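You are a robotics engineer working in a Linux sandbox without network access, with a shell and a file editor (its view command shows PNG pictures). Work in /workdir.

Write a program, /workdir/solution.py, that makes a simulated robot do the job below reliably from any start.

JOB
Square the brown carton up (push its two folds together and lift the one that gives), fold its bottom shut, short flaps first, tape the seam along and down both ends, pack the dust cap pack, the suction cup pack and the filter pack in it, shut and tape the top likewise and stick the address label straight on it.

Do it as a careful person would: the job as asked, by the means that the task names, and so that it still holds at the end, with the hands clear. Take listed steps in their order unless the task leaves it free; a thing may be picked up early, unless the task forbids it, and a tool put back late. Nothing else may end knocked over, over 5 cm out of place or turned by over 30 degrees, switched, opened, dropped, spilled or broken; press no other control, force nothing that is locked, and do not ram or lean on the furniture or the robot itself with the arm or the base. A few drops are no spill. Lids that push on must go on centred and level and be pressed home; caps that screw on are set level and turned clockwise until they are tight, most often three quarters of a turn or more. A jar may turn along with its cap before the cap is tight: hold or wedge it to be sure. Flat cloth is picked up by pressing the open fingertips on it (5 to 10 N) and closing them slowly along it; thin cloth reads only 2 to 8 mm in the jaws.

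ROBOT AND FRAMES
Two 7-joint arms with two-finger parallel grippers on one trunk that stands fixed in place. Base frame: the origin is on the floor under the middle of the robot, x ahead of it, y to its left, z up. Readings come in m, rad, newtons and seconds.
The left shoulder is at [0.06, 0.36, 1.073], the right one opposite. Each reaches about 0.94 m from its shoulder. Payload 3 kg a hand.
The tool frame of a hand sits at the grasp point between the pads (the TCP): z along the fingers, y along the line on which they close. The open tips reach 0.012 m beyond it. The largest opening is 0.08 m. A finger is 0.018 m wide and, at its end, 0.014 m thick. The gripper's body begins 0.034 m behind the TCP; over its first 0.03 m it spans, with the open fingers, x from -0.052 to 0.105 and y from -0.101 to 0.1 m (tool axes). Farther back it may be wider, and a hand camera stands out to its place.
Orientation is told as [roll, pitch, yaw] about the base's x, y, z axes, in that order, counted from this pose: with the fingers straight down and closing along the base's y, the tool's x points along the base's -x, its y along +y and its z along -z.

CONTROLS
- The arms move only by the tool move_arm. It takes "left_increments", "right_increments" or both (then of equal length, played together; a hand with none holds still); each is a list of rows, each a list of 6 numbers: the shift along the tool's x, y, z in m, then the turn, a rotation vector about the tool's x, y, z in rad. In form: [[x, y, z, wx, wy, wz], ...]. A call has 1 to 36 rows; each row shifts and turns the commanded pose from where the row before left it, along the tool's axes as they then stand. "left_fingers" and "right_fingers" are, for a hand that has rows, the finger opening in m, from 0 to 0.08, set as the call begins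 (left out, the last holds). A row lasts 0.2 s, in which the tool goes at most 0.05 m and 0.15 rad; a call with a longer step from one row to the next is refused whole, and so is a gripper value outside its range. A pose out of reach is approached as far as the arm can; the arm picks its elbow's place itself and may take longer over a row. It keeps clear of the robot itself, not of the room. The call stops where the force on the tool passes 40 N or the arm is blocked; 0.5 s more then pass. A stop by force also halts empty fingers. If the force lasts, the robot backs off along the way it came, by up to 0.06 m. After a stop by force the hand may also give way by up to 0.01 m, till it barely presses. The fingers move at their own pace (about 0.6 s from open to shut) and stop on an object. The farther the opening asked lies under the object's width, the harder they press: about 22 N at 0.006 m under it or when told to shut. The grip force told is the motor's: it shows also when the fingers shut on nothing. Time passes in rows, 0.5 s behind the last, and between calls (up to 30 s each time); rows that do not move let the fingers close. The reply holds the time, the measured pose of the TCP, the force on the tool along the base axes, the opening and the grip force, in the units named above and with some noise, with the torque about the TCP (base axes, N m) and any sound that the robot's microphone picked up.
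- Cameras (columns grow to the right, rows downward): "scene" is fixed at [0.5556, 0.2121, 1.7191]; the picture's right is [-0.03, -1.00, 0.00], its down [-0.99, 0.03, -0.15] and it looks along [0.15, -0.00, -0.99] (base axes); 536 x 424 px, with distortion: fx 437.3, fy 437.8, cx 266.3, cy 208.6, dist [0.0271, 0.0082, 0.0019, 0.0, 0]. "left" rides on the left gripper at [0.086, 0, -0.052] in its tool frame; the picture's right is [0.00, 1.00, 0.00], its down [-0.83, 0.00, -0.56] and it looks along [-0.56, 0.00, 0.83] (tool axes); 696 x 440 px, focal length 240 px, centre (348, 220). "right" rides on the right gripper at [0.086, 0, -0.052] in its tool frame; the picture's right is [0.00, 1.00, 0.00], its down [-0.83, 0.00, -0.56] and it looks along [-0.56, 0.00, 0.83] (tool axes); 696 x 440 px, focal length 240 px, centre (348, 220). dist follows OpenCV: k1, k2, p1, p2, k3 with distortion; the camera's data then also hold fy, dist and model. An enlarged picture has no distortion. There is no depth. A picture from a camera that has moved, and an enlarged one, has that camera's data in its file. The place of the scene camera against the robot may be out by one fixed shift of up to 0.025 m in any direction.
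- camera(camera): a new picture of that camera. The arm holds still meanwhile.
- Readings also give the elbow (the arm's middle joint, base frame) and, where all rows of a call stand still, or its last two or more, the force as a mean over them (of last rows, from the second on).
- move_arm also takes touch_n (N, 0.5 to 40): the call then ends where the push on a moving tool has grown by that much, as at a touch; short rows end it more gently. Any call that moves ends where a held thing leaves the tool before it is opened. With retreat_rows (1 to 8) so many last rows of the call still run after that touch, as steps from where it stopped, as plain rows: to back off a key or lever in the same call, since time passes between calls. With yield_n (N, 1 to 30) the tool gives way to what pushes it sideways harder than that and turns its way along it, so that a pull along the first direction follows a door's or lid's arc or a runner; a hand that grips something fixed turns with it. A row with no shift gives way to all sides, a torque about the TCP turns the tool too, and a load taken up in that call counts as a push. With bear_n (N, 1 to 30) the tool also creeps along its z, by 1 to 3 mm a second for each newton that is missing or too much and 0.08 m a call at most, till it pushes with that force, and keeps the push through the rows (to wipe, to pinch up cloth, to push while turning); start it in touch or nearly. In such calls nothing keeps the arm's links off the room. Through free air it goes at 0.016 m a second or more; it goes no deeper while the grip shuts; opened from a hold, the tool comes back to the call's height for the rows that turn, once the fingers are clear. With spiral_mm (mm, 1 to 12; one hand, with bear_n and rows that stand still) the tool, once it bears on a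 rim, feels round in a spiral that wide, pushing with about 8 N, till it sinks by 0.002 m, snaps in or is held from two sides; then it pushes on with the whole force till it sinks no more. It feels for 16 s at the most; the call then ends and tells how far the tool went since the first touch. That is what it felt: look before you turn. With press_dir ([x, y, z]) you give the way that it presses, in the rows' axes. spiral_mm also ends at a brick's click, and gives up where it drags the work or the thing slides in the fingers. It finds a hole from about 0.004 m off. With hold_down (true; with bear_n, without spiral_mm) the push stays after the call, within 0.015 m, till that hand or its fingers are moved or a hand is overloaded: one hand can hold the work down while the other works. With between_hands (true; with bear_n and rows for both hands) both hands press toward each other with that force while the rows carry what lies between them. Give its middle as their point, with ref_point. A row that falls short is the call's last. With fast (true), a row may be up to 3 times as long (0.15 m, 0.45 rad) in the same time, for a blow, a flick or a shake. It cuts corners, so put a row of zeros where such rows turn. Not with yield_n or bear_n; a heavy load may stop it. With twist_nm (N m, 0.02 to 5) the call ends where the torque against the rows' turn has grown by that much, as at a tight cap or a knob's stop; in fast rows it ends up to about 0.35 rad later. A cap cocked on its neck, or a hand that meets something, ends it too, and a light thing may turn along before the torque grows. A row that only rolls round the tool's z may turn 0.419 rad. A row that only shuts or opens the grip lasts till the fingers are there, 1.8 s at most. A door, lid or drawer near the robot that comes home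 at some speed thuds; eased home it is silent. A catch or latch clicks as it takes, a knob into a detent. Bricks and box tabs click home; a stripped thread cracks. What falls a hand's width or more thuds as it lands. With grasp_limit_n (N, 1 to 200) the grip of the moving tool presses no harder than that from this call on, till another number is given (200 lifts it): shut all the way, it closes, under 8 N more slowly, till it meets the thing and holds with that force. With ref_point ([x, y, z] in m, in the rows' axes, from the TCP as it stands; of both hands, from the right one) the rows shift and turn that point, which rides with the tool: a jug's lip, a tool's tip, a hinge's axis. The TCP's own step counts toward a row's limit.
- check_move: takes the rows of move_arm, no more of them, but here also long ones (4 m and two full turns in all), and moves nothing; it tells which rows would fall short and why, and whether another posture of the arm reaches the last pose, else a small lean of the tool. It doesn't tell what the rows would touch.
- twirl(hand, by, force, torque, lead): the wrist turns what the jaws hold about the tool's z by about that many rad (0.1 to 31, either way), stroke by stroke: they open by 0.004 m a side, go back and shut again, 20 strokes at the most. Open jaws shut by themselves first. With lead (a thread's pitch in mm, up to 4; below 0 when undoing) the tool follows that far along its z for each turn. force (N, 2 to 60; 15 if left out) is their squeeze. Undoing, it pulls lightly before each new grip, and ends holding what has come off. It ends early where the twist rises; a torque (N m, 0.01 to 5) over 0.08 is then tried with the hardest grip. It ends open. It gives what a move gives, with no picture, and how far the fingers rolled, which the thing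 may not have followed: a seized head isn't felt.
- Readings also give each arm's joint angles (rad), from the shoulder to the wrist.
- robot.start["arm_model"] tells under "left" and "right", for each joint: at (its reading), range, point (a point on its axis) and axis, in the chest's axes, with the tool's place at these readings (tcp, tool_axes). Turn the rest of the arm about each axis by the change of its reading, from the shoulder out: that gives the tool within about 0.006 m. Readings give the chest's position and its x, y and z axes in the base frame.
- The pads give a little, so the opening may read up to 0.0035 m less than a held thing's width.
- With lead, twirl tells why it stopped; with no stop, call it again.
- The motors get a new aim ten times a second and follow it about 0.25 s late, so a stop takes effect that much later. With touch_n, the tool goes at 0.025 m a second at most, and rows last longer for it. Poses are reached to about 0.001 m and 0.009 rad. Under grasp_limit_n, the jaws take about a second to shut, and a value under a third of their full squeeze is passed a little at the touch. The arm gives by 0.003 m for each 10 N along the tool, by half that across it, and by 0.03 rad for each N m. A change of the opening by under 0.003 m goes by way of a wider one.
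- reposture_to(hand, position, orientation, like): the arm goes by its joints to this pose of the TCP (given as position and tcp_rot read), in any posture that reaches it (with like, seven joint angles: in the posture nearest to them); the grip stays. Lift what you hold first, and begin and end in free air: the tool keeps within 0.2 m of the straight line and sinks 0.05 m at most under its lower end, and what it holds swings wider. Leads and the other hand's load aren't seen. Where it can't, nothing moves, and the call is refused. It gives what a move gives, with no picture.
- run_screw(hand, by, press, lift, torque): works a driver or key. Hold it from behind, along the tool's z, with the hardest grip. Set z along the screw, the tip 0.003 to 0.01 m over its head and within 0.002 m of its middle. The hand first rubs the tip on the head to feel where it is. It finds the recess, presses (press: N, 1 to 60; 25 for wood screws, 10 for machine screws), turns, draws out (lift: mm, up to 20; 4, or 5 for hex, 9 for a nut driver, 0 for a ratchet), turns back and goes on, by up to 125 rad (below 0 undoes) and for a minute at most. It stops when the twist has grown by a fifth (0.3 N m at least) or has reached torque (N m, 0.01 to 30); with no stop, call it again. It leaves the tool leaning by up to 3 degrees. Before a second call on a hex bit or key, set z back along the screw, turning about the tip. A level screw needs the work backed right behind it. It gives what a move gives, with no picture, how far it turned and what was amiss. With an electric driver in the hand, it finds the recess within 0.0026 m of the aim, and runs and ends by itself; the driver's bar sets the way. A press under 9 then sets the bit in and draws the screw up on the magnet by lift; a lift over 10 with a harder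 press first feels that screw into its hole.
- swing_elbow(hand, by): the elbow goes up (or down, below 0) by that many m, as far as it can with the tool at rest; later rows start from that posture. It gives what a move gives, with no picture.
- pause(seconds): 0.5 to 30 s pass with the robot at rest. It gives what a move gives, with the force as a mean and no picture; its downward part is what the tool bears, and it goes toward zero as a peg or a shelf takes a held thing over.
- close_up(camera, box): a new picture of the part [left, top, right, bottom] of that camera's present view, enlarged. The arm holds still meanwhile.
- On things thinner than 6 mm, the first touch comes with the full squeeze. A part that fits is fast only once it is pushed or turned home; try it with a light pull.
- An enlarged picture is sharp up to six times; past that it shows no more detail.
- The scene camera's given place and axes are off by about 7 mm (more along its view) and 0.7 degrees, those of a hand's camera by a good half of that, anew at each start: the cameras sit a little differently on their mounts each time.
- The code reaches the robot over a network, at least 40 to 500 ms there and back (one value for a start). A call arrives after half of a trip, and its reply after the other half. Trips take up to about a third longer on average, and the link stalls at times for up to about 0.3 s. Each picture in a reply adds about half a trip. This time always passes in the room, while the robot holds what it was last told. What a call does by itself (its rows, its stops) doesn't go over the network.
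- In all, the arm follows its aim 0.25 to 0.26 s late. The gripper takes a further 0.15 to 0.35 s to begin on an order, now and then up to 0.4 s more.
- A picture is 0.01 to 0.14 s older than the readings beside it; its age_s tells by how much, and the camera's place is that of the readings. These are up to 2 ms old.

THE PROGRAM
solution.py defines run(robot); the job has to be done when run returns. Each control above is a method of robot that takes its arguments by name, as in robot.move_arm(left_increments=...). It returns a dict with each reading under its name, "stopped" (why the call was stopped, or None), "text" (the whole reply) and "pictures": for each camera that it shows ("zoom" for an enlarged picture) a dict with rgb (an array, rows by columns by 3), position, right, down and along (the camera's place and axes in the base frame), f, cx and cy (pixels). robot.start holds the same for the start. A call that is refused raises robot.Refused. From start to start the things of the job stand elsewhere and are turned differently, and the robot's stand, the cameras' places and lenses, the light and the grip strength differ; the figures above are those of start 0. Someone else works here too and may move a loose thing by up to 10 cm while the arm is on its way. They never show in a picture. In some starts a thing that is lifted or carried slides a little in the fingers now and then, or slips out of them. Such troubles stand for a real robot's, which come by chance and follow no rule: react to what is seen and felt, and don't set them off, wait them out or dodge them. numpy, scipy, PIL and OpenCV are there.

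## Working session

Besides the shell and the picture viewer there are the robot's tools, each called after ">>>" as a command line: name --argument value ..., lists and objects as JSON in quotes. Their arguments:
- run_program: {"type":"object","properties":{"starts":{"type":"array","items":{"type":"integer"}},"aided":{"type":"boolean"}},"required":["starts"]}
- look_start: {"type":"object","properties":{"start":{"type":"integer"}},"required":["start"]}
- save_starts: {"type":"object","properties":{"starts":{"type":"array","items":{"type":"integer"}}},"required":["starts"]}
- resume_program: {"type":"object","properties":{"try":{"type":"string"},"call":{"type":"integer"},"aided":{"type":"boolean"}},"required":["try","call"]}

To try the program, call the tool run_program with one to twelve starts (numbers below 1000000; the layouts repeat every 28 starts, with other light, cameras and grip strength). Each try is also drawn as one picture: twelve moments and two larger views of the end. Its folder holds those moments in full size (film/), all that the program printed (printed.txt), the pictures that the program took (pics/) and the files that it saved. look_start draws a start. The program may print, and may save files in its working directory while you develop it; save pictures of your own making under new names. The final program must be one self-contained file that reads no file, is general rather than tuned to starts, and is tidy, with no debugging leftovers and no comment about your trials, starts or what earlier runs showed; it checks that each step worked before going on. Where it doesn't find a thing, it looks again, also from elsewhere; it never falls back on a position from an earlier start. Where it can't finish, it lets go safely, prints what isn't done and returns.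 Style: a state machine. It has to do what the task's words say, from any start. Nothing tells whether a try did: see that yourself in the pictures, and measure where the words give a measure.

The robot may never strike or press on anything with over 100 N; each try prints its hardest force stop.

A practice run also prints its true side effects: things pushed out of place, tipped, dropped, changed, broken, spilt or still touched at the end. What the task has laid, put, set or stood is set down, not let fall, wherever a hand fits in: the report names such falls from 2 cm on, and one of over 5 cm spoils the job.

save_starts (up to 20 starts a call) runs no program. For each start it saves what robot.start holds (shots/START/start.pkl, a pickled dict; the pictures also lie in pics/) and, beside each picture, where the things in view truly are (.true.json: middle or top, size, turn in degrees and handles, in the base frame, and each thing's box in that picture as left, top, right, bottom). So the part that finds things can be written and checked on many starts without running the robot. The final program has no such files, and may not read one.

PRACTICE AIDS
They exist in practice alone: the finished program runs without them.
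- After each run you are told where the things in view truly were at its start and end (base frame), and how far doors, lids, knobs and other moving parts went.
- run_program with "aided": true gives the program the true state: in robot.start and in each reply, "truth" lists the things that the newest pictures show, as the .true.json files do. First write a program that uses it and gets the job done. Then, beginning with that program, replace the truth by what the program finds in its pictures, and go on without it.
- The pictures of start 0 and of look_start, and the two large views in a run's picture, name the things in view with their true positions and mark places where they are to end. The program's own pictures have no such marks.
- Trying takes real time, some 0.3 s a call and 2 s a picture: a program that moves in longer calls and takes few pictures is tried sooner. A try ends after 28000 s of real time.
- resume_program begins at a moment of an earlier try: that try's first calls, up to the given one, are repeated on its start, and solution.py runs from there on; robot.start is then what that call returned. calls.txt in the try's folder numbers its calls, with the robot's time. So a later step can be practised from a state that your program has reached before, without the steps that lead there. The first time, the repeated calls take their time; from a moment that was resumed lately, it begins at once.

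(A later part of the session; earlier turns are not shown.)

```bash
cd /workdir; cat src/c0_moves.py src/c1_tools.py
```

```text
# ---------------------------------------------------------------- handling the carton

ASKEW = 25

TIP = vec(0, 0, 0.012)
UPPER_EDGE, LOWER_EDGE = vec(-0.009, 0, 0.012), vec(0.009, 0, 0.012)
INNER_EDGE = vec(0, 0.04, 0.0115)
ROLLER = vec(-0.1786, -0.032, 0.004)
GUN_HOLD = Hold(turn=-12)
TAPING_POSTURE = (-0.2, 0.8, 0.7, 1.4, -0.5, 0.9, -0.4)


def sliding_way(first, last, fixtures, packs):
    """Places on a way from the first to the last, bowed so that it keeps clear of other things."""
    def way(bow):
        return [Block(first.middle + s * (last.middle - first.middle) + sin(180 * s) * bow,
                      first.yaw + s * (last.yaw - first.yaw), first.size) for s in np.linspace(0, 1, 9)]

    def room(way, block):
        return np.clip(min(block.gap_to(place) for place in way[1:-1]), -0.01, 0.01)

    ways = [way(0 * X)] + [way(size * heading(angle)) for size in (0.015, 0.03) for angle in range(90, 271, 45)]
    return max(ways, key=lambda way: sum(5 * room(way, block) for block in fixtures) + sum(room(way, pack) for pack in packs))


def gun_grasp(gun, up=0.0, hold=GUN_HOLD):
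    return hold.placed(level(gun.at(-0.037, -0.019), TABLE + 0.033 + up), np.zeros(3), down(gun.yaw))


def label_grasp(label, back=0.0, up=0.0):
    R = axes(label.along * cos(30) - Z * sin(30), -label.across)
    return placed(level(label.at(-0.015 - back), TABLE + LABEL[2] + 0.002 + up), vec(0, 0, 0.031), R)


def on_long_flap(hand, carton, angle, reach=0.055, gap=0.0, slant=43):
    """A fingertip on the outside of that hand's long flap, folded in by the angle, this far from its crease."""
    outward = SIDE[hand] * carton.across
    flap, normal = Z * cos(angle) - outward * sin(angle), outward * cos(angle) + Z * sin(angle)
    R = side_axes(hand, rot(Z, -ASKEW if hand == 'right' else 0) @ carton.across, -Z, slant)
    gap += CARD / 2 + (0.009 * abs(normal @ R[:, 0]) if reach < FLAP else 0)
    point = carton.at(0.038, SIDE[hand] * SHORT / 2, LONG_CREASE) + reach * flap + gap * normal
    return placed(point, TIP + vec(0, -0.014 * np.sign(R[:, 1] @ carton.along), 0), R)


def spoke(flat, angle):
    """The direction from the flat carton's lower crease to its left fold, once that is lifted by the angle."""
    return Z * sin(angle) - flat.along * cos(angle)


def both(pose_of, values):
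    """The ways of both hands through pose_of(hand, value)."""
    return {hand: [pose_of(hand, value) for value in values] for hand in HANDS}


def sweep(first, last, step):
    return np.linspace(first, last, max(1, math.ceil(abs(last - first) / step)) + 1)[1:]


class Handling(Sight):

    def drag(self, way):
        """Slides the flat carton through these places under the left hand's fingertips."""
        def pose(flat, up):
            creep = np.clip(0.8 * (flat.yaw - way[0].yaw), -20, 20)
            return placed(flat.at(0.025, 0, 0.0045 + up), TIP, down(flat.yaw + 90 + creep))

        self.go('left', pose(way[0], 0.1), pose(way[0], 0.015), fingers=0.08)
        self.shift('left', -0.025 * Z, step=0.002, touch_n=3)
        self.shift('left', 0 * Z, hold=5, bear_n=8, press=-Z)
        up = self.pose('left')[0][2] - pose(way[0], 0)[0][2]
        self.go('left', *[pose(flat, up) for flat in way[1:]], step=0.007, turn=0.03, bear_n=8, press=-Z)
        self.shift('left', 0.03 * Z, step=0.01)

    def lifter(self, flat, point, tilt):
        """The left hand with the inside of its left fingertip at this point of the carton's left fold."""
        return placed(point, INNER_EDGE, rot(flat.across, -tilt) @ down(flat.yaw + 90))

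    def push_open(self, flat):
        """Pushes the folds together and lifts the left one, until its long wall stands nearly upright."""
        def stop(out, up):
            return level(flat.at(FLAT[0] / 2 + out), TABLE + up), rot(flat.across, 48) @ down(flat.yaw)

        def lifter(up):
            return self.lifter(flat, level(flat.at(-FLAT[0] / 2 - 0.012), TABLE + up), 10)

        self.move({'left': [lifter(0.1), lifter(0.012)], 'right': [stop(0.025, 0.15), stop(0.025, 0.025)]},
                  fingers={'left': 0.08, 'right': 0.04})
        for hand, up in (('left', 0.001), ('right', 0.003)):
            self.shift(hand, -0.018 * Z, step=0.001, touch_n=2)
            self.shift(hand, up * Z)
        self.shift_both(lambda h: (0.026 if h == 'left' else -0.011) * flat.along, step=0.003)
        angles = (0, 1, 3, 6, 9, 12, 15, 19, 24, 30, 38, 46, 54, 62, 69, 75)
        for first, last in zip(angles, angles[1:]):
            start = self.point('left', INNER_EDGE) - LONG * spoke(flat, first)
            push = self.force('left') @ spoke(flat, first)
            if first > 20 and push < 1:
                raise Trouble('the fold slipped off the finger')
            inward = np.clip(0.0006 * (np.interp(last, [16, 28, 80], [20, 9, 7]) - push), -0.004, 0.004)
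            self.go('left', *[self.lifter(flat, start + (LONG - inward * (a - first) / (last - first)) * spoke(flat, a),
                                          np.interp(a, [0, 30, 50, 75], [10, 20, 20, 6]))
                              for a in sweep(first, last, min(2, (last - first) / 3))])
        self.shift('left', 0 * Z, hold=5, bear_n=8, press=-spoke(flat, 85))
        self.shift('right', 0.1 * flat.along + 0.12 * Z)

    def bend_walls(self, flat, farthest):
        """Bends the opened carton well past square and keeps it there, so that it springs back to square.

        The left fingertip rides on the upper left edge; the right hand props the upper right one."""
        def arc(first, last, share=1.0):
            start = self.point('left', INNER_EDGE)
            return [start + LONG * (spoke(flat, a) - spoke(flat, first)) * vec(share, share, 1) for a in sweep(first, last, 1.5)]

        def lifter(points):
            return [self.lifter(flat, point, 6) for point in points]

        def prop(point):
            return placed(point + (SHORT + 0.003) * flat.along, vec(-0.009, 0, 0), side_axes('right', -flat.along, -Z, 42))

        def bear(first, last, newtons):
            self.go('left', *lifter(arc(first, last)), hold=3, bear_n=newtons, press=-spoke(flat, (first + last) / 2))

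        def angle():
            return 90 + math.degrees(math.acos(min(1, (self.point('left', INNER_EDGE)[2] - TABLE - 0.002) / LONG)))

        self.go('right', (level(flat.at(0.42), 1.0), side_axes('right', -flat.along, -Z, 60)))
        for first in (82, 92, 102):
            bear(first, first + 10, 6)
        way = arc(angle(), farthest, 0.8)
        self.go('right', prop(way[-1] + 0.04 * flat.along), prop(way[-1]), step=0.02)
        self.go('left', *lifter(way))
        self.call('pause', seconds=30)
        way = arc(angle(), 122)
        self.move({'left': lifter(way), 'right': [prop(point) for point in way]})
        bear(angle(), 110, 4)
        bear(angle(), 91, 4)
        self.shift('left', 0.012 * Z, step=0.001)
        self.shift('left', 0.08 * Z)

    def carry(self, carton, goal, tip, grip=(0.0, 0.0)):
        """Squeezes the long walls between both hands and sets the carton down at the goal.

        On the way it is tipped away from the robot by `tip` degrees. `grip` is where it is held: along, up."""
        lean = -55 if tip else -10

        def grasp(hand, spread, lean=lean, rise=0.0):
            toward = -Z * cos(lean) - carton.along * sin(lean)
            point = carton.at(grip[0], SIDE[hand] * (SHORT / 2 + CARD / 2 + spread), grip[1] + rise)
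            return placed(point, UPPER_EDGE, side_axes(hand, carton.across, toward, 42))

        self.move({h: [grasp(h, 0.06, lean / 2, 0.14), grasp(h, 0.035, rise=0.04), grasp(h, 0.018)] for h in HANDS}, fingers=0.04)
        self.move(both(grasp, [0.003]), step=0.003)
        squeeze = dict(bear_n=7, between_hands=True)
        self.shift_both(lambda h: 0 * Z, hold=10, **squeeze)
        held = {hand: self.pose(hand) for hand in HANDS}
        width = (self.point('left', UPPER_EDGE) - self.point('right', UPPER_EDGE)) @ carton.across
        require(abs(width - SHORT) < 0.02, 'the carton is not between the hands')

        def carried(hand, state):
            middle, yaw, angle = state
            turn = rot(Z, yaw - carton.yaw) @ rot(carton.across, angle)
            return middle + turn @ (held[hand][0] - carton.middle), turn @ held[hand][1]

        high = TABLE + 0.18 if tip else carton.middle[2] + 0.015
        way = [(level(carton.middle, high), carton.yaw, 0)]
        way += [(level(carton.middle + s * (goal.middle - carton.middle), high),
                 carton.yaw + s * (goal.yaw - carton.yaw), tip * s) for s in sweep(0, 1, 1 / 15)]
        self.move(both(carried, way + [(goal.at(up=0.008), goal.yaw, tip)]), step=0.015, **squeeze)
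        for up in (0.003, 0.001, -0.001, -0.003, -0.005, -0.007):
            self.move(both(carried, [(goal.at(up=up), goal.yaw, tip)]), step=0.001, hold=3, **squeeze)
            if self.force('left')[2] + self.force('right')[2] > 2:
                break
        self.shift_both(lambda h: SIDE[h] * 0.012 * goal.across, step=0.003)
        self.shift_both(lambda h: SIDE[h] * 0.03 * goal.across + 0.09 * Z)

    def fold_short_flaps(self, carton):
        """Each hand bends one short flap in well past level, so that it springs back less."""
        def pose(hand, angle, reach=0.04, gap=0.0):
            outward, lean = SIDE[hand] * carton.along, np.interp(angle, [20, 90], [0, 15])
            R = axes(-Z * cos(lean) - outward * sin(lean), SIDE[hand] * carton.across)
            flap, normal = Z * cos(angle) - outward * sin(angle), outward * cos(angle) + Z * sin(angle)
            gap += CARD / 2 + 0.007 * abs(sin(angle - 90 + lean))
            point = carton.at(SIDE[hand] * LONG / 2, 0, SHORT_CREASE) + reach * flap + gap * normal
            return placed(point, vec(0, -0.047 * np.sign(R[:, 1] @ outward), 0.012), R)

        self.move({h: [(level(self.pose(h)[0], carton.middle[2] + 0.19), None), pose(h, 0, 0.14, 0.014), pose(h, 0, 0.045, 0.014)]
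                   for h in HANDS}, fingers=0.08)
        self.move(both(pose, sweep(-5, 124, 5)))
        self.call('pause', seconds=6)
        self.move(both(pose, sweep(124, 55, 8)))
        self.shift_both(lambda h: 0.09 * Z)

    def cover_short_flaps(self, carton):
        """The left hand keeps the short flaps down until the right long flap has begun to cover them."""
        def on_edge(angle, gap=0.0):
            return on_long_flap('right', carton, angle, FLAP, gap, 50)

        def holding(up):
            return placed(carton.at(0, 0.05, SHORT_CREASE + CARD / 2 + up), UPPER_EDGE, side_axes('left', carton.across, -Z, 102))

        self.go('right', on_long_flap('right', carton, 0, 0.11, 0.025), on_edge(0, 0.02), fingers=0.002)
        self.go('left', holding(0.13), holding(0.045), fingers=0.08)
        self.go('left', holding(-0.002), step=0.004)
        self.go('right', on_edge(0, -0.002), step=0.003)
        self.shift('right', 0 * Z, hold=5, bear_n=10, press=-Z)
        for first in (0, 15):
            offset = self.pose('right')[0] - on_edge(first)[0]
            self.go('right', *[(on_edge(a)[0] + offset, None) for a in sweep(first, first + 15, 2)],
                    bear_n=10, press=-Z * cos(first + 15) - carton.across * sin(first + 15))
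        self.go('left', holding(0.125), step=0.015)

    def fold_long_flaps(self, carton, left_angle):
        """Folds the right long flap on from 30 degrees, then the left one. The right hand ends on the seam and keeps both shut."""
        self.go('left', on_long_flap('left', carton, left_angle, 0.115, 0.035), on_long_flap('left', carton, left_angle, gap=0.015),
                fingers=0.03)
        self.go('right', *[on_long_flap('right', carton, a, np.interp(a, [32, 62], [FLAP, 0.06]), 0, np.interp(a, [32, 62], [50, 43]))
                           for a in sweep(32, 90, 3)])
        self.shift('right', 0 * Z, hold=6, bear_n=12, press=-Z, hold_down=True)
        self.go('left', *[on_long_flap('left', carton, a) for a in sweep(left_angle - 5, 92, 4)], hold=2)
        self.shift('left', 0 * Z, hold=6, bear_n=15, press=-Z, hold_down=True)
        to_seam = (carton.middle - self.point('right', LOWER_EDGE)) @ carton.across
        self.shift('right', to_seam * carton.across, step=0.003, hold=2, bear_n=5, press=-Z, fingers=0.05)
        self.shift('right', 0 * Z, hold=8, bear_n=13, press=-Z, hold_down=True)
        self.shift('left', 0.02 * Z, step=0.004)
        self.shift('left', 0.1 * Z + 0.12 * carton.across)

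    def open_left_flap(self, carton):
        """Bends the left long flap outward to make room for a hand; the right hand steadies the carton."""
        def hook(angle, reach=0.055, gap=0.0):
            flap, normal = Z * cos(angle) + carton.across * sin(angle), Z * sin(angle) - carton.across * cos(angle)
            point = carton.at(-0.02, SHORT / 2, LONG_CREASE) + reach * flap + (CARD / 2 + gap) * normal
            return placed(point, LOWER_EDGE, side_axes('left', carton.across, -Z, 70))

        def pinch(up):
            return carton.at(-0.03, -SHORT / 2, LONG_CREASE + FLAP + up), down(carton.yaw)

        self.move({'left': [hook(0, 0.13, 0.018), hook(0, 0.055, 0.018)], 'right': [pinch(0.05), pinch(-0.012)]}, fingers=0.03)
        self.grip('right', 0.0)
        self.shift('right', 0 * Z, hold=5, bear_n=6, press=-Z, hold_down=True)
        self.go('left', *[hook(a) for a in sweep(-10, 85, 5)])
        self.call('pause', seconds=5)
        self.go('left', *[hook(a) for a in sweep(85, 35, 10)], hook(35, 0.1, 0.04))
        self.grip('right', 0.03, 3)
        self.shift_both(lambda h: 0.08 * Z + (h == 'left') * 0.12 * carton.across)

    def lower_into(self, carton, along, roll, height):
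        """Sets the held pack down in the carton, with the hand rolled toward the far end and its camera over the open flap."""
        R = rot(carton.across, -roll) @ rot(carton.along, 10) @ axes(-Z, carton.across)
        end = level(carton.at(along, 0.001 + 0.004 * roll / 35), height)
        lead = 0.01 * roll / 35 * carton.along
        way = [(level(end + lead, 0.97), R), (level(end + lead, 0.85), R), (level(end, 0.835), R)]
        self.go('left', (level(self.pose('left')[0], 1.0), None), (level(end, 1.02), R))
        self.go('left', way[0])
        self.go('left', *way[1:], step=0.008)
        self.go('left', (end, R), step=0.002, touch_n=3)
        self.grip('left', self.gap('left') + 0.01, 4)
        self.go('left', *way[::-1], step=0.015)


# ---------------------------------------------------------------- handling the tape gun and the label

class Sticking(Handling):

    def find_gun(self, guess):
        def look(gun):
            above = within_reach('left', *gun_grasp(gun, 0.15))
            self.travel({'left': (level(above[0], 1.0), above[1])}, fingers=0.08)
            self.reposture('left', above, TAPING_POSTURE)
            return [self.view('left')]

        return self.track('tape gun', guess, look, gun_in, 0.4, ['left'])

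    def gun_hold(self):
        """How the gun lies in the left hand now."""
        hold = handle_in(self.view('left'), self.pose('left'))
        require(hold and abs(self.gap('left') - HANDLE_WIDTH) < 0.006, 'the tape gun is not in the hand')
        return hold

    def grip_gun(self, gun, hold=GUN_HOLD):
        self.go('left', within_reach('left', *gun_grasp(gun, 0.045, hold)), fingers=0.042)
        require(not self.go('left', gun_grasp(gun, 0, hold), step=0.005, touch_n=8), 'something is in the way of the fingers')
        self.grip('left', 0.0, 8)
        require(abs(self.gap('left') - HANDLE_WIDTH) < 0.005, 'the tape gun is not in the hand')

    def slide_gun(self, gun, by):
        self.grip_gun(gun, Hold())
        self.shift('left', by, step=0.01)
        self.grip('left', 0.042, 3)
        self.shift('left', 0.03 * Z - 0.01 * X)
        return Block(gun.middle + by, gun.yaw, GUN)

    def raise_gun(self, gun, carton):
        """Brings the gun upright beside the carton. It is never lifted level: so its weight would twist it in the fingers."""
        p, R = gun_grasp(gun)
        edge = level(gun.at(0, -0.062), TABLE)
        rolled = [(edge + turn @ (p - edge), turn @ R) for turn in (rot(gun.along, angle) for angle in sweep(0, 35, 5))]
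        self.go('left', *rolled, (rolled[-1][0] + 0.03 * Z, None), step=0.01)
        beside = GUN_HOLD.placed(level(carton.at(0, 0.25), carton.middle[2] + 0.11), ROLLER,
                                 rot(carton.across, -10) @ axes(-carton.across, Z))
        way = [(level(p + share * (beside[0] - p), height), rot(heading(gun.yaw + axis), 38) @ R)
               for share, height, axis in ((0.1, 0.9, 0), (0.3, 0.98, -50), (0.5, 1.04, -100), (0.7, 1.08, -140))]
        self.go('left', *way, beside, turn=0.1)

    def put_gun_down(self, place):
        self.go('left', within_reach('left', *gun_grasp(place, 0.22)), turn=0.1)
        hold = self.gun_hold()
        self.go('left', within_reach('left', *gun_grasp(place, 0.025, hold)))
        self.shift('left', -0.04 * Z, step=0.002, touch_n=6)
        self.grip('left', 0.042, 4)
        self.go('left', within_reach('left', *gun_grasp(place, 0.15, hold)), step=0.02)

    def lay_tape(self, carton, hold):
        """Runs the gun up the near wall, along the seam and down the far wall, and cuts the tape there.

        `hold` tells how the gun lies in the left hand. The right hand starts on the seam. The push on the
        walls suits the strength of the grip, as a harder one would lever the gun round in the fingers."""
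        ahead, top, roller = carton.along, LONG_CREASE + CARD / 2, hold.point(ROLLER)
        push = float(np.clip(0.225 * self.reply['left_grip_force'], 4.8, 6))

        def gun(along, up, lean, across=0.0):
            return hold.placed(carton.at(along, across, top + up), ROLLER, rot(carton.across, lean) @ axes(-carton.across, Z))

        def where():
            offset = self.point('left', roller) - carton.at(up=top)
            return offset @ ahead, offset[2]

        def roll(along, up, lean, normal, newtons, rows=0, **options):
            """Rolls on while pressing on a face; `normal` is 0 for the top and -90 or 90 for the walls."""
            self.go('left', gun(along, up, lean), step=0.004, turn=0.03, hold=rows, bear_n=newtons,
                    press=-Z * cos(normal) - ahead * sin(normal), **options)

        def round_edge(first, leans):
            for normal, lean in zip((first + 15, first + 45, first + 75), leans):
                along, up = where()
                roll(along + 0.0085 * cos(normal), up - 0.0085 * sin(normal), lean, normal, 5, 2)

        self.go('left', gun(0, 0.05, -10, 0.18), gun(-0.15, 0.04, -25), gun(-0.145, -0.052, -42), turn=0.1)
        self.go('left', gun(-0.128, -0.052, -42), step=0.003)
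        roll(-0.128, -0.052, -42, -90, push, 14)
        near = where()[0]
        roll(near, -0.005, -42, -90, push)
        round_edge(-90, (-38, -28, -15))
        roll(-0.085, where()[1], -5, 0, 8, 4, hold_down=True)
        self.shift('right', 0.025 * Z, step=0.005)
        self.shift('right', -0.065 * carton.across, step=0.02)
        self.shift('right', -0.021 * Z, step=0.004)
        self.shift('right', 0 * Z, hold=8, bear_n=14, press=-Z, hold_down=True)
        for along, lean in ((-0.03, 8), (0.04, 17), (near + 0.235, 37)):
            roll(along, where()[1], lean, 0, 7)
        round_edge(0, (47, 58, 70))
        self.heard = ''
        roll(where()[0], -0.03, 70, 90, push)
        roll(where()[0], -0.055, 70, 90, push)
        for lean in (48, 42, 37, 32, 27):
            roll(where()[0], -0.055, lean, 90, 4, 3)
            if 'snap' in self.heard:
                break
        self.go('left', gun(where()[0] + 0.025, -0.055, lean), step=0.005)
        self.go('left', gun(0.15, 0.06, 30), gun(0.05, 0.08, 0, 0.22), step=0.025)
        self.shift('right', 0.02 * Z, step=0.005)
        self.shift('right', 0.12 * Z - 0.1 * carton.across - 0.1 * X)

    def find_label(self, guess):
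        def look(label):
            self.travel({'right': label_grasp(label, 0.04, 0.06)}, fingers=0.056)
            return [self.view('right')]

        return self.track('label', guess, look, label_in, 0.3, ['right'])

    def take_label(self, label):
        """Pinches the end that stands out from the feeder and peels the label off."""
        self.go('right', label_grasp(label, 0.04), fingers=0.056)
        self.go('right', label_grasp(label), step=0.008)
        self.grip('right', 0.0, 7)
        for way in ([(0.03, 0.005)], [(0.06, 0.035), (0.09, 0.085)]):
            try:
                self.go('right', *[label_grasp(label, *place) for place in way], step=0.005)
            except Trouble as trouble:
                print('peel', trouble)

    def label_hold(self, carton):
        """How the label lies in the right hand, seen from above by the left one."""
        self.travel({'right': (carton.at(-0.074, -0.028, 0.172), axes(carton.along * cos(30) - Z * sin(30), -carton.across))})
        self.travel({'left': (carton.at(0.07, -0.028, 0.25), down(carton.yaw - 180))}, fingers=0.08)
        self.view('left')
        self.view('right')
        self.shift('left', 0.1 * carton.across)
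        return Hold()

    def lay_label(self, carton, hold):
        """Sets the label's free end on the carton, lowers the rest, and lets go while the left hand holds it down."""
        top, side = LONG_CREASE + CARD / 2, -0.028

        def lowered(angle, pitch, up=0.0):
            point = carton.at(0.057 - 0.072 * cos(angle), side, top + 0.002 + 0.072 * sin(angle) + up)
            return hold.placed(point, vec(0, 0, 0.043), axes(carton.along * cos(pitch) - Z * sin(pitch), -carton.across))

        def finger(along, up):
            R = side_axes('left', rot(Z, -20) @ carton.across, -Z, 48)
            return placed(carton.at(along, side + 0.005, top + up), LOWER_EDGE, R)

        def press(along, **options):
            self.go('left', finger(along, 0.02), finger(along, 0.004), step=0.015, fingers=0.002)
            self.shift('left', 0 * Z, hold=8, bear_n=8, press=-Z, **options)

        aside, R = finger(0.035, 0.025)
        self.travel({'left': (aside + 0.12 * carton.across, R)}, fingers=0.002)
        self.go('right', lowered(42, 30, 0.03))
        self.go('right', *[lowered(*at) for at in ((42, 30), (35, 33), (25, 40), (12, 47), (0, 52))], step=0.005)
        press(0.035, hold_down=True)
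        self.grip('right', 0.012, 3)
        self.shift('right', -0.025 * self.pose('right')[1][:, 2], step=0.003)
        self.shift('right', 0.05 * Z - 0.1 * carton.along - 0.1 * carton.across)
        for along in (0.0, -0.038):
            self.shift('left', 0.015 * Z, step=0.005)
            press(along)
        self.shift('left', 0.02 * Z, step=0.005)
```

>>> run_program --starts '[0,3,5,6,8,23]' --aided true

```text
start 0: the program ran to its end; ended at 929 s after 324 calls; force stops 0; side effects: none; picture: runs/080_start0/film.png
truly, at the start (base frame, m): brown carton middle [0.686, 0.379, 0.742], turned -57.0 degrees; dust cap pack middle [0.656, 0.03, 0.76], turned -29.0 degrees; brown carton inside top [0.65, 0.356, 0.818], turned -57.0 degrees; suction cup pack middle [0.898, 0.153, 0.758], turned -148.0 degrees; filter pack middle [0.612, -0.077, 0.756], turned 0.0 degrees; address label middle [0.841, -0.001, 0.815], turned -83.0 degrees; brown carton left bottom flap middle [0.598, 0.364, 0.748], turned to 0.0 degrees (shut 90.0, open 0.0); brown carton front bottom flap middle [0.613, 0.332, 0.742], turned to 0.0 degrees (shut 90.0, open 0.0); brown carton left wall middle [0.667, 0.409, 0.748], turned to 2.0 degrees (shut 90.0, open 0.0); brown carton right bottom flap middle [0.718, 0.179, 0.744], turned to -0.0 degrees (shut 90.0, open 0.0); brown carton back bottom flap middle [0.695, 0.206, 0.751], turned to 0.0 degrees (shut 90.0, open 0.0); brown carton left top flap middle [0.736, 0.454, 0.748], turned to 0.0 degrees (shut 90.0, open 0.0)
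truly, at the end (base frame, m): brown carton middle [0.86, 0.303, 0.864], turned 172.0 degrees; dust cap pack middle [0.582, -0.178, 0.76], turned 0.0 degrees; brown carton inside top [0.849, 0.227, 0.906], turned 172.0 degrees; suction cup pack middle [0.582, 0.809, 0.758], turned 180.0 degrees; filter pack middle [0.612, -0.077, 0.756], turned 0.0 degrees; address label middle [0.841, -0.001, 0.815], turned -83.0 degrees; red tape gun middle [0.769, 0.597, 0.769], turned -3.0 degrees; brown carton right wall middle [0.735, 0.243, 0.864], turned to 87.5 degrees (shut 90.0, open 0.0)
truly, parts that move: brown carton left bottom flap turns from 90 (shut) to 0 (open) degrees: 0 at the start, 0 to 116 on the way, 89.7 at the end; brown carton front bottom flap turns from 90 (shut) to 0 (open) degrees: 0 at the start, 0 to 90.3 on the way, 89.6 at the end; brown carton left wall turns from 90 (shut) to 0 (open) degrees: 2 at the start, 2 to 130.8 on the way, 87.5 at the end; brown carton right bottom flap turns from 90 (shut) to 0 (open) degrees: -0 at the start, -0 to 118.7 on the way, 89.7 at the end; brown carton back bottom flap turns from 90 (shut) to 0 (open) degrees: 0 at the start, 0 to 90.3 on the way, 89.9 at the end; brown carton left top flap turns from 90 (shut) to 0 (open) degrees: 0 at the start, 0 to 0 on the way, 0 at the end; brown carton front top flap turns from 90 (shut) to 0 (open) degrees: 0 at the start, -2.1 to 6.7 on the way, 0.9 at the end; brown carton back wall turns from 90 (shut) to 0 (open) degrees: 178 at the start, 49.2 to 178 on the way, 92.5 at the end
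; done; 1; calls; 324; ; #223 check_tape: the carton is not to be seen clearly; #248 shut_again: the carton is not to be seen clearly; #273 shut_again: the carton is not to be seen clearly; #298 shut_again: the carton is not to be seen clearly; #323 shut_again: the carton is not to be seen clearly

start 3: the program ran to its end; ended at 1302 s after 430 calls; force stops 0; side effects: none; picture: runs/080_start3/film.png
truly, at the start (base frame, m): dust cap pack middle [0.608, 0.06, 0.76], turned -164.0 degrees; brown carton inside top [0.712, 0.36, 0.818], turned -91.0 degrees; suction cup pack middle [0.726, 0.033, 0.758], turned -123.0 degrees; filter pack middle [0.616, -0.065, 0.756], turned -125.0 degrees; address label middle [0.833, -0.049, 0.815], turned -90.0 degrees; label feeder middle [0.859, -0.049, 0.777], turned -90.0 degrees; brown carton front bottom flap middle [0.667, 0.361, 0.742], turned to 0.0 degrees (shut 90.0, open 0.0); brown carton left bottom flap middle [0.672, 0.396, 0.748], turned to 0.0 degrees (shut 90.0, open 0.0); brown carton back bottom flap middle [0.665, 0.211, 0.751], turned to 0.0 degrees (shut 90.0, open 0.0); brown carton right bottom flap middle [0.669, 0.176, 0.744], turned to -0.0 degrees (shut 90.0, open 0.0); brown carton left wall middle [0.754, 0.395, 0.748], turned to 2.0 degrees (shut 90.0, open 0.0); brown carton back wall middle [0.752, 0.21, 0.751], turned to 178.0 degrees (shut 90.0, open 0.0); brown carton right wall middle [0.751, 0.174, 0.744], turned to 2.0 degrees (shut 90.0, open 0.0)
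truly, at the end (base frame, m): brown carton middle [0.579, 0.256, 0.79], turned 32.0 degrees; address label middle [0.632, 0.167, 0.84], turned -59.0 degrees; brown carton front top flap middle [0.599, 0.224, 0.838], turned to 90.1 degrees (shut 90.0, open 0.0); red tape gun middle [0.755, 0.664, 0.769], turned 4.0 degrees
truly, parts that move: brown carton front bottom flap turns from 90 (shut) to 0 (open) degrees: 0 at the start, -1.5 to 90.3 on the way, 89.9 at the end; brown carton left bottom flap turns from 90 (shut) to 0 (open) degrees: 0 at the start, 0 to 115.6 on the way, 89.7 at the end; brown carton back bottom flap turns from 90 (shut) to 0 (open) degrees: 0 at the start, -0.7 to 90.3 on the way, 89.9 at the end; brown carton right bottom flap turns from 90 (shut) to 0 (open) degrees: -0 at the start, -0 to 119.2 on the way, 89.7 at the end; brown carton left wall turns from 90 (shut) to 0 (open) degrees: 2 at the start, 2 to 133.4 on the way, 87.4 at the end; brown carton back wall turns from 90 (shut) to 0 (open) degrees: 178 at the start, 46.6 to 178 on the way, 92.6 at the end; brown carton right wall turns from 90 (shut) to 0 (open) degrees: 2 at the start, 2 to 133.4 on the way, 87.4 at the end; brown carton left top flap turns from 90 (shut) to 0 (open) degrees: 0 at the start, -0.2 to 116.6 on the way, 89.8 at the end
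; done; 5; calls; 430; ##.##.#############

start 5: the program ran to its end; ended at 1302 s after 485 calls; force stops 0; side effects: none; picture: runs/080_start5/film.png
truly, at the start (base frame, m): dust cap pack middle [0.695, 0.039, 0.76], turned 131.0 degrees; brown carton inside top [0.7, 0.398, 0.818], turned -107.0 degrees; suction cup pack middle [0.91, 0.203, 0.758], turned 164.0 degrees; filter pack middle [0.803, -0.082, 0.756], turned 179.0 degrees; address label middle [0.898, 0.046, 0.815], turned -69.0 degrees; brown carton right wall middle [0.685, 0.208, 0.744], turned to 2.0 degrees (shut 90.0, open 0.0); brown carton right bottom flap middle [0.606, 0.233, 0.744], turned to -0.0 degrees (shut 90.0, open 0.0); brown carton right top flap middle [0.763, 0.184, 0.744], turned to -0.0 degrees (shut 90.0, open 0.0); brown carton back wall middle [0.695, 0.242, 0.751], turned to 178.0 degrees (shut 90.0, open 0.0); brown carton back bottom flap middle [0.613, 0.268, 0.751], turned to 0.0 degrees (shut 90.0, open 0.0); brown carton back top flap middle [0.778, 0.216, 0.751], turned to 0.0 degrees (shut 90.0, open 0.0); brown carton front bottom flap middle [0.658, 0.411, 0.742], turned to 0.0 degrees (shut 90.0, open 0.0); brown carton left bottom flap middle [0.672, 0.443, 0.748], turned to 0.0 degrees (shut 90.0, open 0.0); label feeder middle [0.922, 0.055, 0.777], turned -69.0 degrees
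truly, at the end (base frame, m): brown carton middle [0.631, 0.227, 0.79], turned 30.0 degrees; address label middle [0.448, -0.365, 1.053], turned -159.0 degrees
truly, parts that move: brown carton right wall turns from 90 (shut) to 0 (open) degrees: 2 at the start, 2 to 92 on the way, 87.4 at the end; brown carton right bottom flap turns from 90 (shut) to 0 (open) degrees: -0 at the start, -0 to 123.5 on the way, 89.7 at the end; brown carton right top flap turns from 90 (shut) to 0 (open) degrees: -0 at the start, -0 to 119.8 on the way, 89.8 at the end; brown carton back wall turns from 90 (shut) to 0 (open) degrees: 178 at the start, 46.3 to 178 on the way, 92.6 at the end; brown carton back bottom flap turns from 90 (shut) to 0 (open) degrees: 0 at the start, 0 to 90.3 on the way, 89.9 at the end; brown carton back top flap turns from 90 (shut) to 0 (open) degrees: 0 at the start, -0.9 to 90.3 on the way, 90.1 at the end; brown carton front bottom flap turns from 90 (shut) to 0 (open) degrees: 0 at the start, -0.2 to 90.3 on the way, 89.9 at the end; brown carton left bottom flap turns from 90 (shut) to 0 (open) degrees: 0 at the start, 0 to 116.4 on the way, 89.7 at the end
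; done; 5; calls; 485; ############.#############; #20 align_carton: stopped in row 5 (left hand): the held thing left ; #315 pack: a pose was out of reach

start 6: the program ran to its end; ended at 1226 s after 482 calls; force stops 0; side effects: spares label is still touched; picture: runs/080_start6/film.png
truly, at the start (base frame, m): dust cap pack middle [0.804, -0.121, 0.76], turned 115.0 degrees; brown carton inside top [0.607, 0.323, 0.818], turned -89.0 degrees; suction cup pack middle [0.892, 0.175, 0.758], turned -130.0 degrees; filter pack middle [0.685, 0.004, 0.756], turned 23.0 degrees; address label middle [0.863, 0.02, 0.815], turned -84.0 degrees; brown carton left bottom flap middle [0.567, 0.357, 0.748], turned to 0.0 degrees (shut 90.0, open 0.0); brown carton front bottom flap middle [0.563, 0.322, 0.742], turned to 0.0 degrees (shut 90.0, open 0.0); brown carton left wall middle [0.649, 0.358, 0.748], turned to 2.0 degrees (shut 90.0, open 0.0); brown carton back bottom flap middle [0.565, 0.172, 0.751], turned to 0.0 degrees (shut 90.0, open 0.0); label feeder middle [0.889, 0.023, 0.777], turned -84.0 degrees; brown carton right wall middle [0.652, 0.138, 0.744], turned to 2.0 degrees (shut 90.0, open 0.0); brown carton right bottom flap middle [0.57, 0.137, 0.744], turned to -0.0 degrees (shut 90.0, open 0.0); brown carton right top flap middle [0.735, 0.139, 0.744], turned to -0.0 degrees (shut 90.0, open 0.0); brown carton back wall middle [0.652, 0.173, 0.751], turned to 178.0 degrees (shut 90.0, open 0.0); brown carton left top flap middle [0.731, 0.36, 0.748], turned to 0.0 degrees (shut 90.0, open 0.0); brown carton back top flap middle [0.738, 0.175, 0.751], turned to 0.0 degrees (shut 90.0, open 0.0)
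truly, at the end (base frame, m): brown carton middle [0.571, 0.266, 0.79], turned 32.0 degrees; address label middle [0.431, -0.376, 1.052], turned 154.0 degrees; brown carton front top flap middle [0.591, 0.234, 0.838], turned to 90.2 degrees (shut 90.0, open 0.0); red tape gun middle [0.753, 0.616, 0.769], turned -13.0 degrees; brown carton right top flap middle [0.678, 0.241, 0.834], turned to 89.9 degrees (shut 90.0, open 0.0)
truly, parts that move: brown carton left bottom flap turns from 90 (shut) to 0 (open) degrees: 0 at the start, 0 to 112.1 on the way, 89.7 at the end; brown carton front bottom flap turns from 90 (shut) to 0 (open) degrees: 0 at the start, -0.4 to 90.3 on the way, 90 at the end; brown carton left wall turns from 90 (shut) to 0 (open) degrees: 2 at the start, 2 to 133.2 on the way, 87.5 at the end; brown carton back bottom flap turns from 90 (shut) to 0 (open) degrees: 0 at the start, 0 to 90.3 on the way, 89.9 at the end; brown carton right wall turns from 90 (shut) to 0 (open) degrees: 2 at the start, 2 to 133.2 on the way, 87.5 at the end; brown carton right bottom flap turns from 90 (shut) to 0 (open) degrees: -0 at the start, -0 to 133 on the way, 89.7 at the end; brown carton right top flap turns from 90 (shut) to 0 (open) degrees: -0 at the start, -0 to 114.7 on the way, 89.9 at the end; brown carton back wall turns from 90 (shut) to 0 (open) degrees: 178 at the start, 46.8 to 178 on the way, 92.5 at the end
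; done; 5; calls; 482; ########################.; #283 pack: stopped in row 5 (left hand): the held thing left ; #305 pack: a pose was out of reach

start 8: the program ran to its end; ended at 752 s after 251 calls; force stops 2, the hardest at 42 N; side effects: none; picture: runs/080_start8/film.png
truly, at the start (base frame, m): dust cap pack middle [0.679, 0.056, 0.76], turned -109.0 degrees; brown carton inside top [0.675, 0.412, 0.818], turned -70.0 degrees; suction cup pack middle [0.779, 0.084, 0.758], turned 122.0 degrees; filter pack middle [0.683, -0.067, 0.756], turned 144.0 degrees; address label middle [0.912, 0.062, 0.815], turned -85.0 degrees; brown carton left bottom flap middle [0.625, 0.431, 0.748], turned to 0.0 degrees (shut 90.0, open 0.0); brown carton front bottom flap middle [0.634, 0.397, 0.742], turned to 0.0 degrees (shut 90.0, open 0.0); brown carton left wall middle [0.703, 0.459, 0.748], turned to 2.0 degrees (shut 90.0, open 0.0); brown carton back bottom flap middle [0.685, 0.256, 0.751], turned to 0.0 degrees (shut 90.0, open 0.0); brown carton left top flap middle [0.78, 0.487, 0.748], turned to 0.0 degrees (shut 90.0, open 0.0); brown carton back wall middle [0.766, 0.285, 0.751], turned to 178.0 degrees (shut 90.0, open 0.0)
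truly, at the end (base frame, m): brown carton middle [0.64, 0.199, 0.864], turned -146.0 degrees; dust cap pack middle [0.629, 0.809, 0.76], turned 179.0 degrees; brown carton inside top [0.682, 0.135, 0.906], turned -146.0 degrees; suction cup pack middle [0.716, 0.888, 0.758], turned 180.0 degrees; filter pack middle [0.631, -0.11, 0.756], turned 180.0 degrees; address label middle [0.912, 0.062, 0.815], turned -85.0 degrees; brown carton front bottom flap middle [0.64, 0.199, 0.95], turned to 0.0 degrees (shut 90.0, open 0.0)
truly, parts that move: brown carton left bottom flap turns from 90 (shut) to 0 (open) degrees: 0 at the start, 0 to 134 on the way, 79.5 at the end; brown carton front bottom flap turns from 90 (shut) to 0 (open) degrees: 0 at the start, 0 to 0.1 on the way, 0 at the end; brown carton left wall turns from 90 (shut) to 0 (open) degrees: 2 at the start, 2 to 131 on the way, 88.3 at the end; brown carton back bottom flap turns from 90 (shut) to 0 (open) degrees: 0 at the start, -0.3 to 7.9 on the way, -0.3 at the end; brown carton left top flap turns from 90 (shut) to 0 (open) degrees: 0 at the start, 0 to 0 on the way, 0 at the end; brown carton back wall turns from 90 (shut) to 0 (open) degrees: 178 at the start, 49 to 178 on the way, 91.7 at the end; brown carton front top flap turns from 90 (shut) to 0 (open) degrees: 0 at the start, 0 to 2.8 on the way, 0.9 at the end; brown carton back top flap turns from 90 (shut) to 0 (open) degrees: 0 at the start, -0.4 to 1.3 on the way, 0.4 at the end
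; done; 1; calls; 251; ; #147 shut: stopped in row 6 (left hand): the arm was blocked ; #195 shut_again: the carton is not to be seen clearly; #202 shut_again: stopped in row 15 (right hand): the force on the t; #229 shut_again: the carton is not to be seen clearly; #248 shut_again: stopped in row 13 (right hand): the force on the t

start 23: the program ran to its end; ended at 578 s after 204 calls; force stops 2, the hardest at 40 N; side effects: none; picture: runs/080_start23/film.png
truly, at the start (base frame, m): dust cap pack middle [0.655, -0.074, 0.76], turned 82.0 degrees; brown carton inside top [0.622, 0.31, 0.818], turned -94.0 degrees; suction cup pack middle [0.864, -0.116, 0.758], turned -101.0 degrees; filter pack middle [0.785, -0.115, 0.756], turned 81.0 degrees; address label middle [0.818, 0.03, 0.815], turned -105.0 degrees; brown carton left bottom flap middle [0.584, 0.348, 0.748], turned to 0.0 degrees (shut 90.0, open 0.0); brown carton front bottom flap middle [0.578, 0.313, 0.742], turned to 0.0 degrees (shut 90.0, open 0.0); brown carton left wall middle [0.666, 0.343, 0.748], turned to 2.0 degrees (shut 90.0, open 0.0); brown carton back bottom flap middle [0.569, 0.164, 0.751], turned to 0.0 degrees (shut 90.0, open 0.0); brown carton right bottom flap middle [0.57, 0.128, 0.744], turned to -0.0 degrees (shut 90.0, open 0.0); brown carton back wall middle [0.655, 0.158, 0.751], turned to 178.0 degrees (shut 90.0, open 0.0); brown carton left top flap middle [0.748, 0.338, 0.748], turned to 0.0 degrees (shut 90.0, open 0.0); brown carton front top flap middle [0.75, 0.303, 0.742], turned to 0.0 degrees (shut 90.0, open 0.0); brown carton right wall middle [0.653, 0.123, 0.744], turned to 2.0 degrees (shut 90.0, open 0.0); brown carton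 back top flap middle [0.741, 0.153, 0.751], turned to 0.0 degrees (shut 90.0, open 0.0); brown carton right top flap middle [0.735, 0.118, 0.744], turned to -0.0 degrees (shut 90.0, open 0.0)
truly, at the end (base frame, m): brown carton middle [0.627, 0.331, 0.742], turned -93.0 degrees; dust cap pack middle [0.578, -0.075, 0.76], turned -1.0 degrees; brown carton inside top [0.585, 0.333, 0.818], turned -93.0 degrees; suction cup pack middle [0.864, -0.116, 0.758], turned -101.0 degrees; filter pack middle [0.785, -0.115, 0.756], turned 81.0 degrees; address label middle [0.818, 0.03, 0.815], turned -105.0 degrees; brown carton left bottom flap middle [0.547, 0.383, 0.786], turned to 0.4 degrees (shut 90.0, open 0.0); brown carton left wall middle [0.63, 0.379, 0.786], turned to 32.6 degrees (shut 90.0, open 0.0); brown carton left top flap middle [0.712, 0.375, 0.786], turned to 0.4 degrees (shut 90.0, open 0.0); red tape gun middle [0.741, 0.647, 0.769], turned -18.0 degrees; brown carton front bottom flap middle [0.541, 0.335, 0.742], turned to 0.0 degrees (shut 90.0, open 0.0); brown carton back bottom flap middle [0.535, 0.209, 0.826], turned to 0.0 degrees (shut 90.0, open 0.0)
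truly, parts that move: brown carton left bottom flap turns from 90 (shut) to 0 (open) degrees: 0 at the start, 0 to 0.4 on the way, 0.4 at the end; brown carton front bottom flap turns from 90 (shut) to 0 (open) degrees: 0 at the start, 0 to 0.1 on the way, 0 at the end; brown carton left wall turns from 90 (shut) to 0 (open) degrees: 2 at the start, 2 to 84.8 on the way, 32.6 at the end; brown carton back bottom flap turns from 90 (shut) to 0 (open) degrees: 0 at the start, 0 to 0 on the way, 0 at the end; brown carton right bottom flap turns from 90 (shut) to 0 (open) degrees: -0 at the start, -0 to 0.2 on the way, 0.2 at the end; brown carton back wall turns from 90 (shut) to 0 (open) degrees: 178 at the start, 95.2 to 178 on the way, 147.4 at the end; brown carton left top flap turns from 90 (shut) to 0 (open) degrees: 0 at the start, 0 to 0.4 on the way, 0.4 at the end; brown carton front top flap turns from 90 (shut) to 0 (open) degrees: 0 at the start, 0 to 0.1 on the way, 0 at the end
; done; 0; calls; 204; ; #57 square_carton: stopped in row 4 (right hand): the force on the to; #84 check_square: the carton is not to be seen clearly; #124 square_carton: stopped in row 3 (left hand): the force on the too; #151 check_square: the carton is not to be seen clearly; #164 align_carton: the flat carton is not to be seen; #177 align_carton: the flat carton is not to be seen; #190 align_carton: the flat carton is not to be seen; #203 align_carton: the flat carton is not to be seen
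```

```bash
cd /workdir; grep -n "FIT\|==\|TROUBLE" runs/080_start3/log.txt | cut -c1-170
```

```text
1:== #0 survey t=0 real=0
7:FIT mount_error [ 0.003  0.004 -0.001  0.238]
10:FIT mount_error [-0.003 -0.003  0.008  0.387]
14:FIT #10 flat_in  2 [0.753 0.288] -90.8 [0.2] cpu 5.4 guess [ 75. -10.  -1.] err [0.2 3.5 0.2]
15:FIT #10 gun_in  1 [0.738 0.665] 3.7 [0.59] cpu 2.1 guess [-10.  17.   4.] err [ 0.6 -3.  -1.3]
16:FIT #10 label_in  1 [ 0.831 -0.049] -0.3 [0.46] cpu 0.6 guess [ 84. -97.  -0.] err [-1.6 -0.4 -0.3]
20:FIT #13 pack_in dust cap pack 3 [0.606 0.061] 16.0 [0.46 0.5 ] cpu 0.8 err [-1.9  0.7 -0. ]
21:FIT #13 pack_in suction cup pack 3 [0.724 0.032] 58.9 [0.43 0.29] cpu 0.8 err [-2.  -1.1  1.9]
22:FIT #13 pack_in filter pack 3 [ 0.614 -0.066] 57.8 [0.44 0.43] cpu 0.9 err [-2.1 -0.8  2.8]
23:== #13 align_carton t=25 real=49
27:FIT #16 flat_in  1 [0.753 0.282] -91.0 [0.29] cpu 1.0 guess [-0. -6. -0.] err [ 0.1 -2.2  0. ]
35:FIT #23 flat_in  1 [0.634 0.286] -89.9 [0.32] cpu 0.7 guess [ 6. -4.  0.] err [ 1.1 -2.2  0.1]
36:== #23 align_carton t=57 real=81
40:FIT #26 flat_in  1 [0.634 0.286] -89.9 [0.31] cpu 1.0 guess [-0.  0.  0.] err [ 0.8 -2.2  0.1]
41:== #26 clear_packs t=63 real=87
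45:FIT #29 pack_in dust cap pack 1 [0.609 0.06 ] 15.8 [0.44 0.45] cpu 0.5 err [ 0.6 -0.  -0.2]
54:== #37 clear_packs t=93 real=121
58:FIT #40 pack_in suction cup pack 1 [0.727 0.033] 56.0 [0.39 0.25] cpu 0.3 err [ 1.  -0.4 -1. ]
67:== #48 clear_packs t=124 real=153
71:FIT #51 pack_in filter pack 1 [ 0.617 -0.065] 54.7 [0.42 0.36] cpu 0.3 err [ 0.9 -0.5 -0.3]
80:== #59 clear_packs t=156 real=181
84:FIT #62 flat_in  1 [0.634 0.286] -90.0 [0.31] cpu 1.5 guess [ 0.  0. -0.] err [ 1.1 -2.2 -0. ]
85:== #62 square_carton t=163 real=189
121:== #97 check_square t=281 real=301
125:FIT #100 carton_in  2 [0.632 0.192] -0.0 [0.25] cpu 2.5 guess [-2.  1.  0.] wall 0.2275 skew 4.0 err [-2.  1. -0.]
126:== #100 upend_carton t=286 real=311
134:== #107 turn_to_work t=314 real=333
138:FIT #110 carton_in  2 [0.62  0.188] -0.6 [0.3] cpu 3.8 guess [-3. -2. -1.] open 0.247 skew -0.4 err [-2.2 -0.8 -0.9]
151:FIT #122 carton_in  2 [0.623 0.192] 30.7 [0.3] cpu 2.1 guess [ 0.  2. -1.] open 0.247 skew -0.9 err [-1.9 -1.1 -1.4]
152:== #122 shut t=351 real=381
175:== #144 tape t=428 real=464
178:FIT #146 carton_in  1 [0.625 0.201] 32.7 [0.31] cpu 1.7 guess [2. 8. 2.] shut 0.174 skew 2.4 err [-2.5 -0.4 -0.4]
182:FIT #149 gun_in  1 [0.736 0.667] 4.6 [0.67] cpu 0.6 guess [-2.  2.  1.] err [-1.1 -0.8 -0.4]
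190:FIT #156 handle_in [-0.3 -0.  -3. ] -12.0  true [ 0.1 -1.7 -2.7] -11.8
222:FIT #187 handle_in [0. 0. 0.] 20  true [-14.7  -1.6  -6.9] 9.6
227:== #191 check_tape t=585 real=747
231:FIT #194 carton_in  2 [0.629 0.196] 32.7 [0.25] cpu 3.2 guess [ 3. -5. -0.] shut 0.174 skew 1.9 err [-1.5 -1.5 -0.1]
241:== #202 turn_on_end t=614 real=791
245:FIT #205 carton_in  2 [0.629 0.196] 32.7 [0.26] cpu 2.1 guess [ 0. -0. -0.] shut 0.174 skew 2.1 err [-1.5 -1.8 -0.1]
258:FIT #217 carton_in  2 [0.624 0.188] -0.6 [0.24] cpu 2.5 guess [ 1. -2. -1.] shut 0.174 skew 1.5 err [-1.2 -0.4 -0.3]
266:== #224 turn_upright t=679 real=890
270:FIT #227 carton_in  2 [0.62  0.192] -0.3 [0.24] cpu 3.3 guess [-2.  2. -0.] wall 0.2275 skew -1.1 err [-2.6  1.2  0.4]
279:== #235 turn_to_work t=716 real=943
283:FIT #238 carton_in  2 [0.621 0.189] -1.5 [0.33] cpu 2.7 guess [-2. -1. -2.] open 0.174 skew -3.0 err [-1.9 -0.8  0. ]
296:FIT #250 carton_in  2 [0.623 0.189] 32.3 [0.32] cpu 1.5 guess [ 0. -1.  0.] open 0.174 skew -2.6 err [-1.7 -1.3  0.1]
297:== #250 make_room t=752 real=988
306:== #258 pack t=781 real=1021
310:FIT #261 carton_in  2 [0.623 0.19 ] 31.9 [0.31] cpu 1.4 guess [ 0.  0. -0.] left flap out 0.174 skew -2.6 err [-1.7 -2.  -0.3]
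314:FIT #264 pack_in dust cap pack 1 [ 0.58  -0.179] -0.4 [0.46 0.51] cpu 0.4 err [-0.1 -0.7 -0.4]
327:== #276 pack t=831 real=1080
331:FIT #279 carton_in  2 [0.623 0.192] 32.1 [0.33] cpu 2.1 guess [0. 2. 0.] left flap out 0.174 skew -2.4 err [-1.2 -1.  -0.3]
335:FIT #282 pack_in suction cup pack 1 [0.578 0.811] -88.5 [0.35 0.27] cpu 0.4 err [-1.  -0.1  0.5]
348:== #294 pack t=884 real=1140
352:FIT #297 carton_in  2 [0.624 0.192] 32.2 [0.33] cpu 2.0 guess [0. 0. 0.] left flap out 0.174 skew -2.4 err [-1.  -0.8 -0.2]
356:FIT #300 pack_in filter pack 1 [ 0.577 -0.07 ] -0.2 [0.41 0.43] cpu 0.7 err [-0.2 -0.  -0.2]
369:== #312 pack t=935 real=1185
373:FIT #315 carton_in  2 [0.624 0.192] 32.4 [0.32] cpu 1.8 guess [ 1. -1.  0.] left flap out 0.174 skew -2.1 err [-0.  -1.4 -0. ]
374:== #315 turn_to_work t=940 real=1194
378:FIT #318 carton_in  2 [0.624 0.192] 32.6 [0.33] cpu 1.6 guess [-0.  0.  0.] left flap out 0.174 skew -1.8 err [-0.2 -1.   0.2]
379:== #318 shut t=945 real=1203
403:== #341 tape t=1027 real=1305
406:FIT #343 carton_in  1 [0.619 0.193] 31.6 [0.34] cpu 1.4 guess [-5.  1. -1.] shut 0.101 skew -1.8 err [-4.6 -0.1 -0.6]
410:FIT #346 gun_in  1 [0.752 0.666] 4.2 [0.67] cpu 0.6 guess [16. -2. -0.] err [-0.7 -0.5 -0.8]
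418:FIT #353 handle_in [-4.1 -0.  -1.2] -12.0  true [-4.4 -1.7 -1. ] -12.4
446:FIT #380 handle_in [-4.4 -0.  -0.3] -11.8  true [-3.7 -2.3  0.2] -11.5
451:== #384 check_tape t=1173 real=1631
455:FIT #387 carton_in  2 [0.622 0.194] 31.8 [0.2] cpu 2.7 guess [3. 0. 0.] shut 0.101 skew -3.9 err [ 0.1  0.4 -0.3]
464:== #395 take_label_off t=1204 real=1671
468:FIT #398 carton_in  2 [0.622 0.194] 31.6 [0.2] cpu 2.6 guess [-0.  0. -0.] shut 0.101 skew -3.5 err [-0.2  0.4 -0.5]
472:FIT #401 label_in  1 [ 0.833 -0.05 ] -0.1 [0.46] cpu 0.4 guess [ 2. -1.  0.] err [ 0.3 -1.3 -0.1]
478:== #406 stick_label t=1237 real=1706
502:FIT #429 carton_in  2 [0.623 0.192] 32.7 [0.21] cpu 2.8 guess [ 1. -2.  1.] shut 0.101 skew -2.4 err [ 0.8 -0.9  0.8]
503:== #429 finish t=1292 real=1794
```

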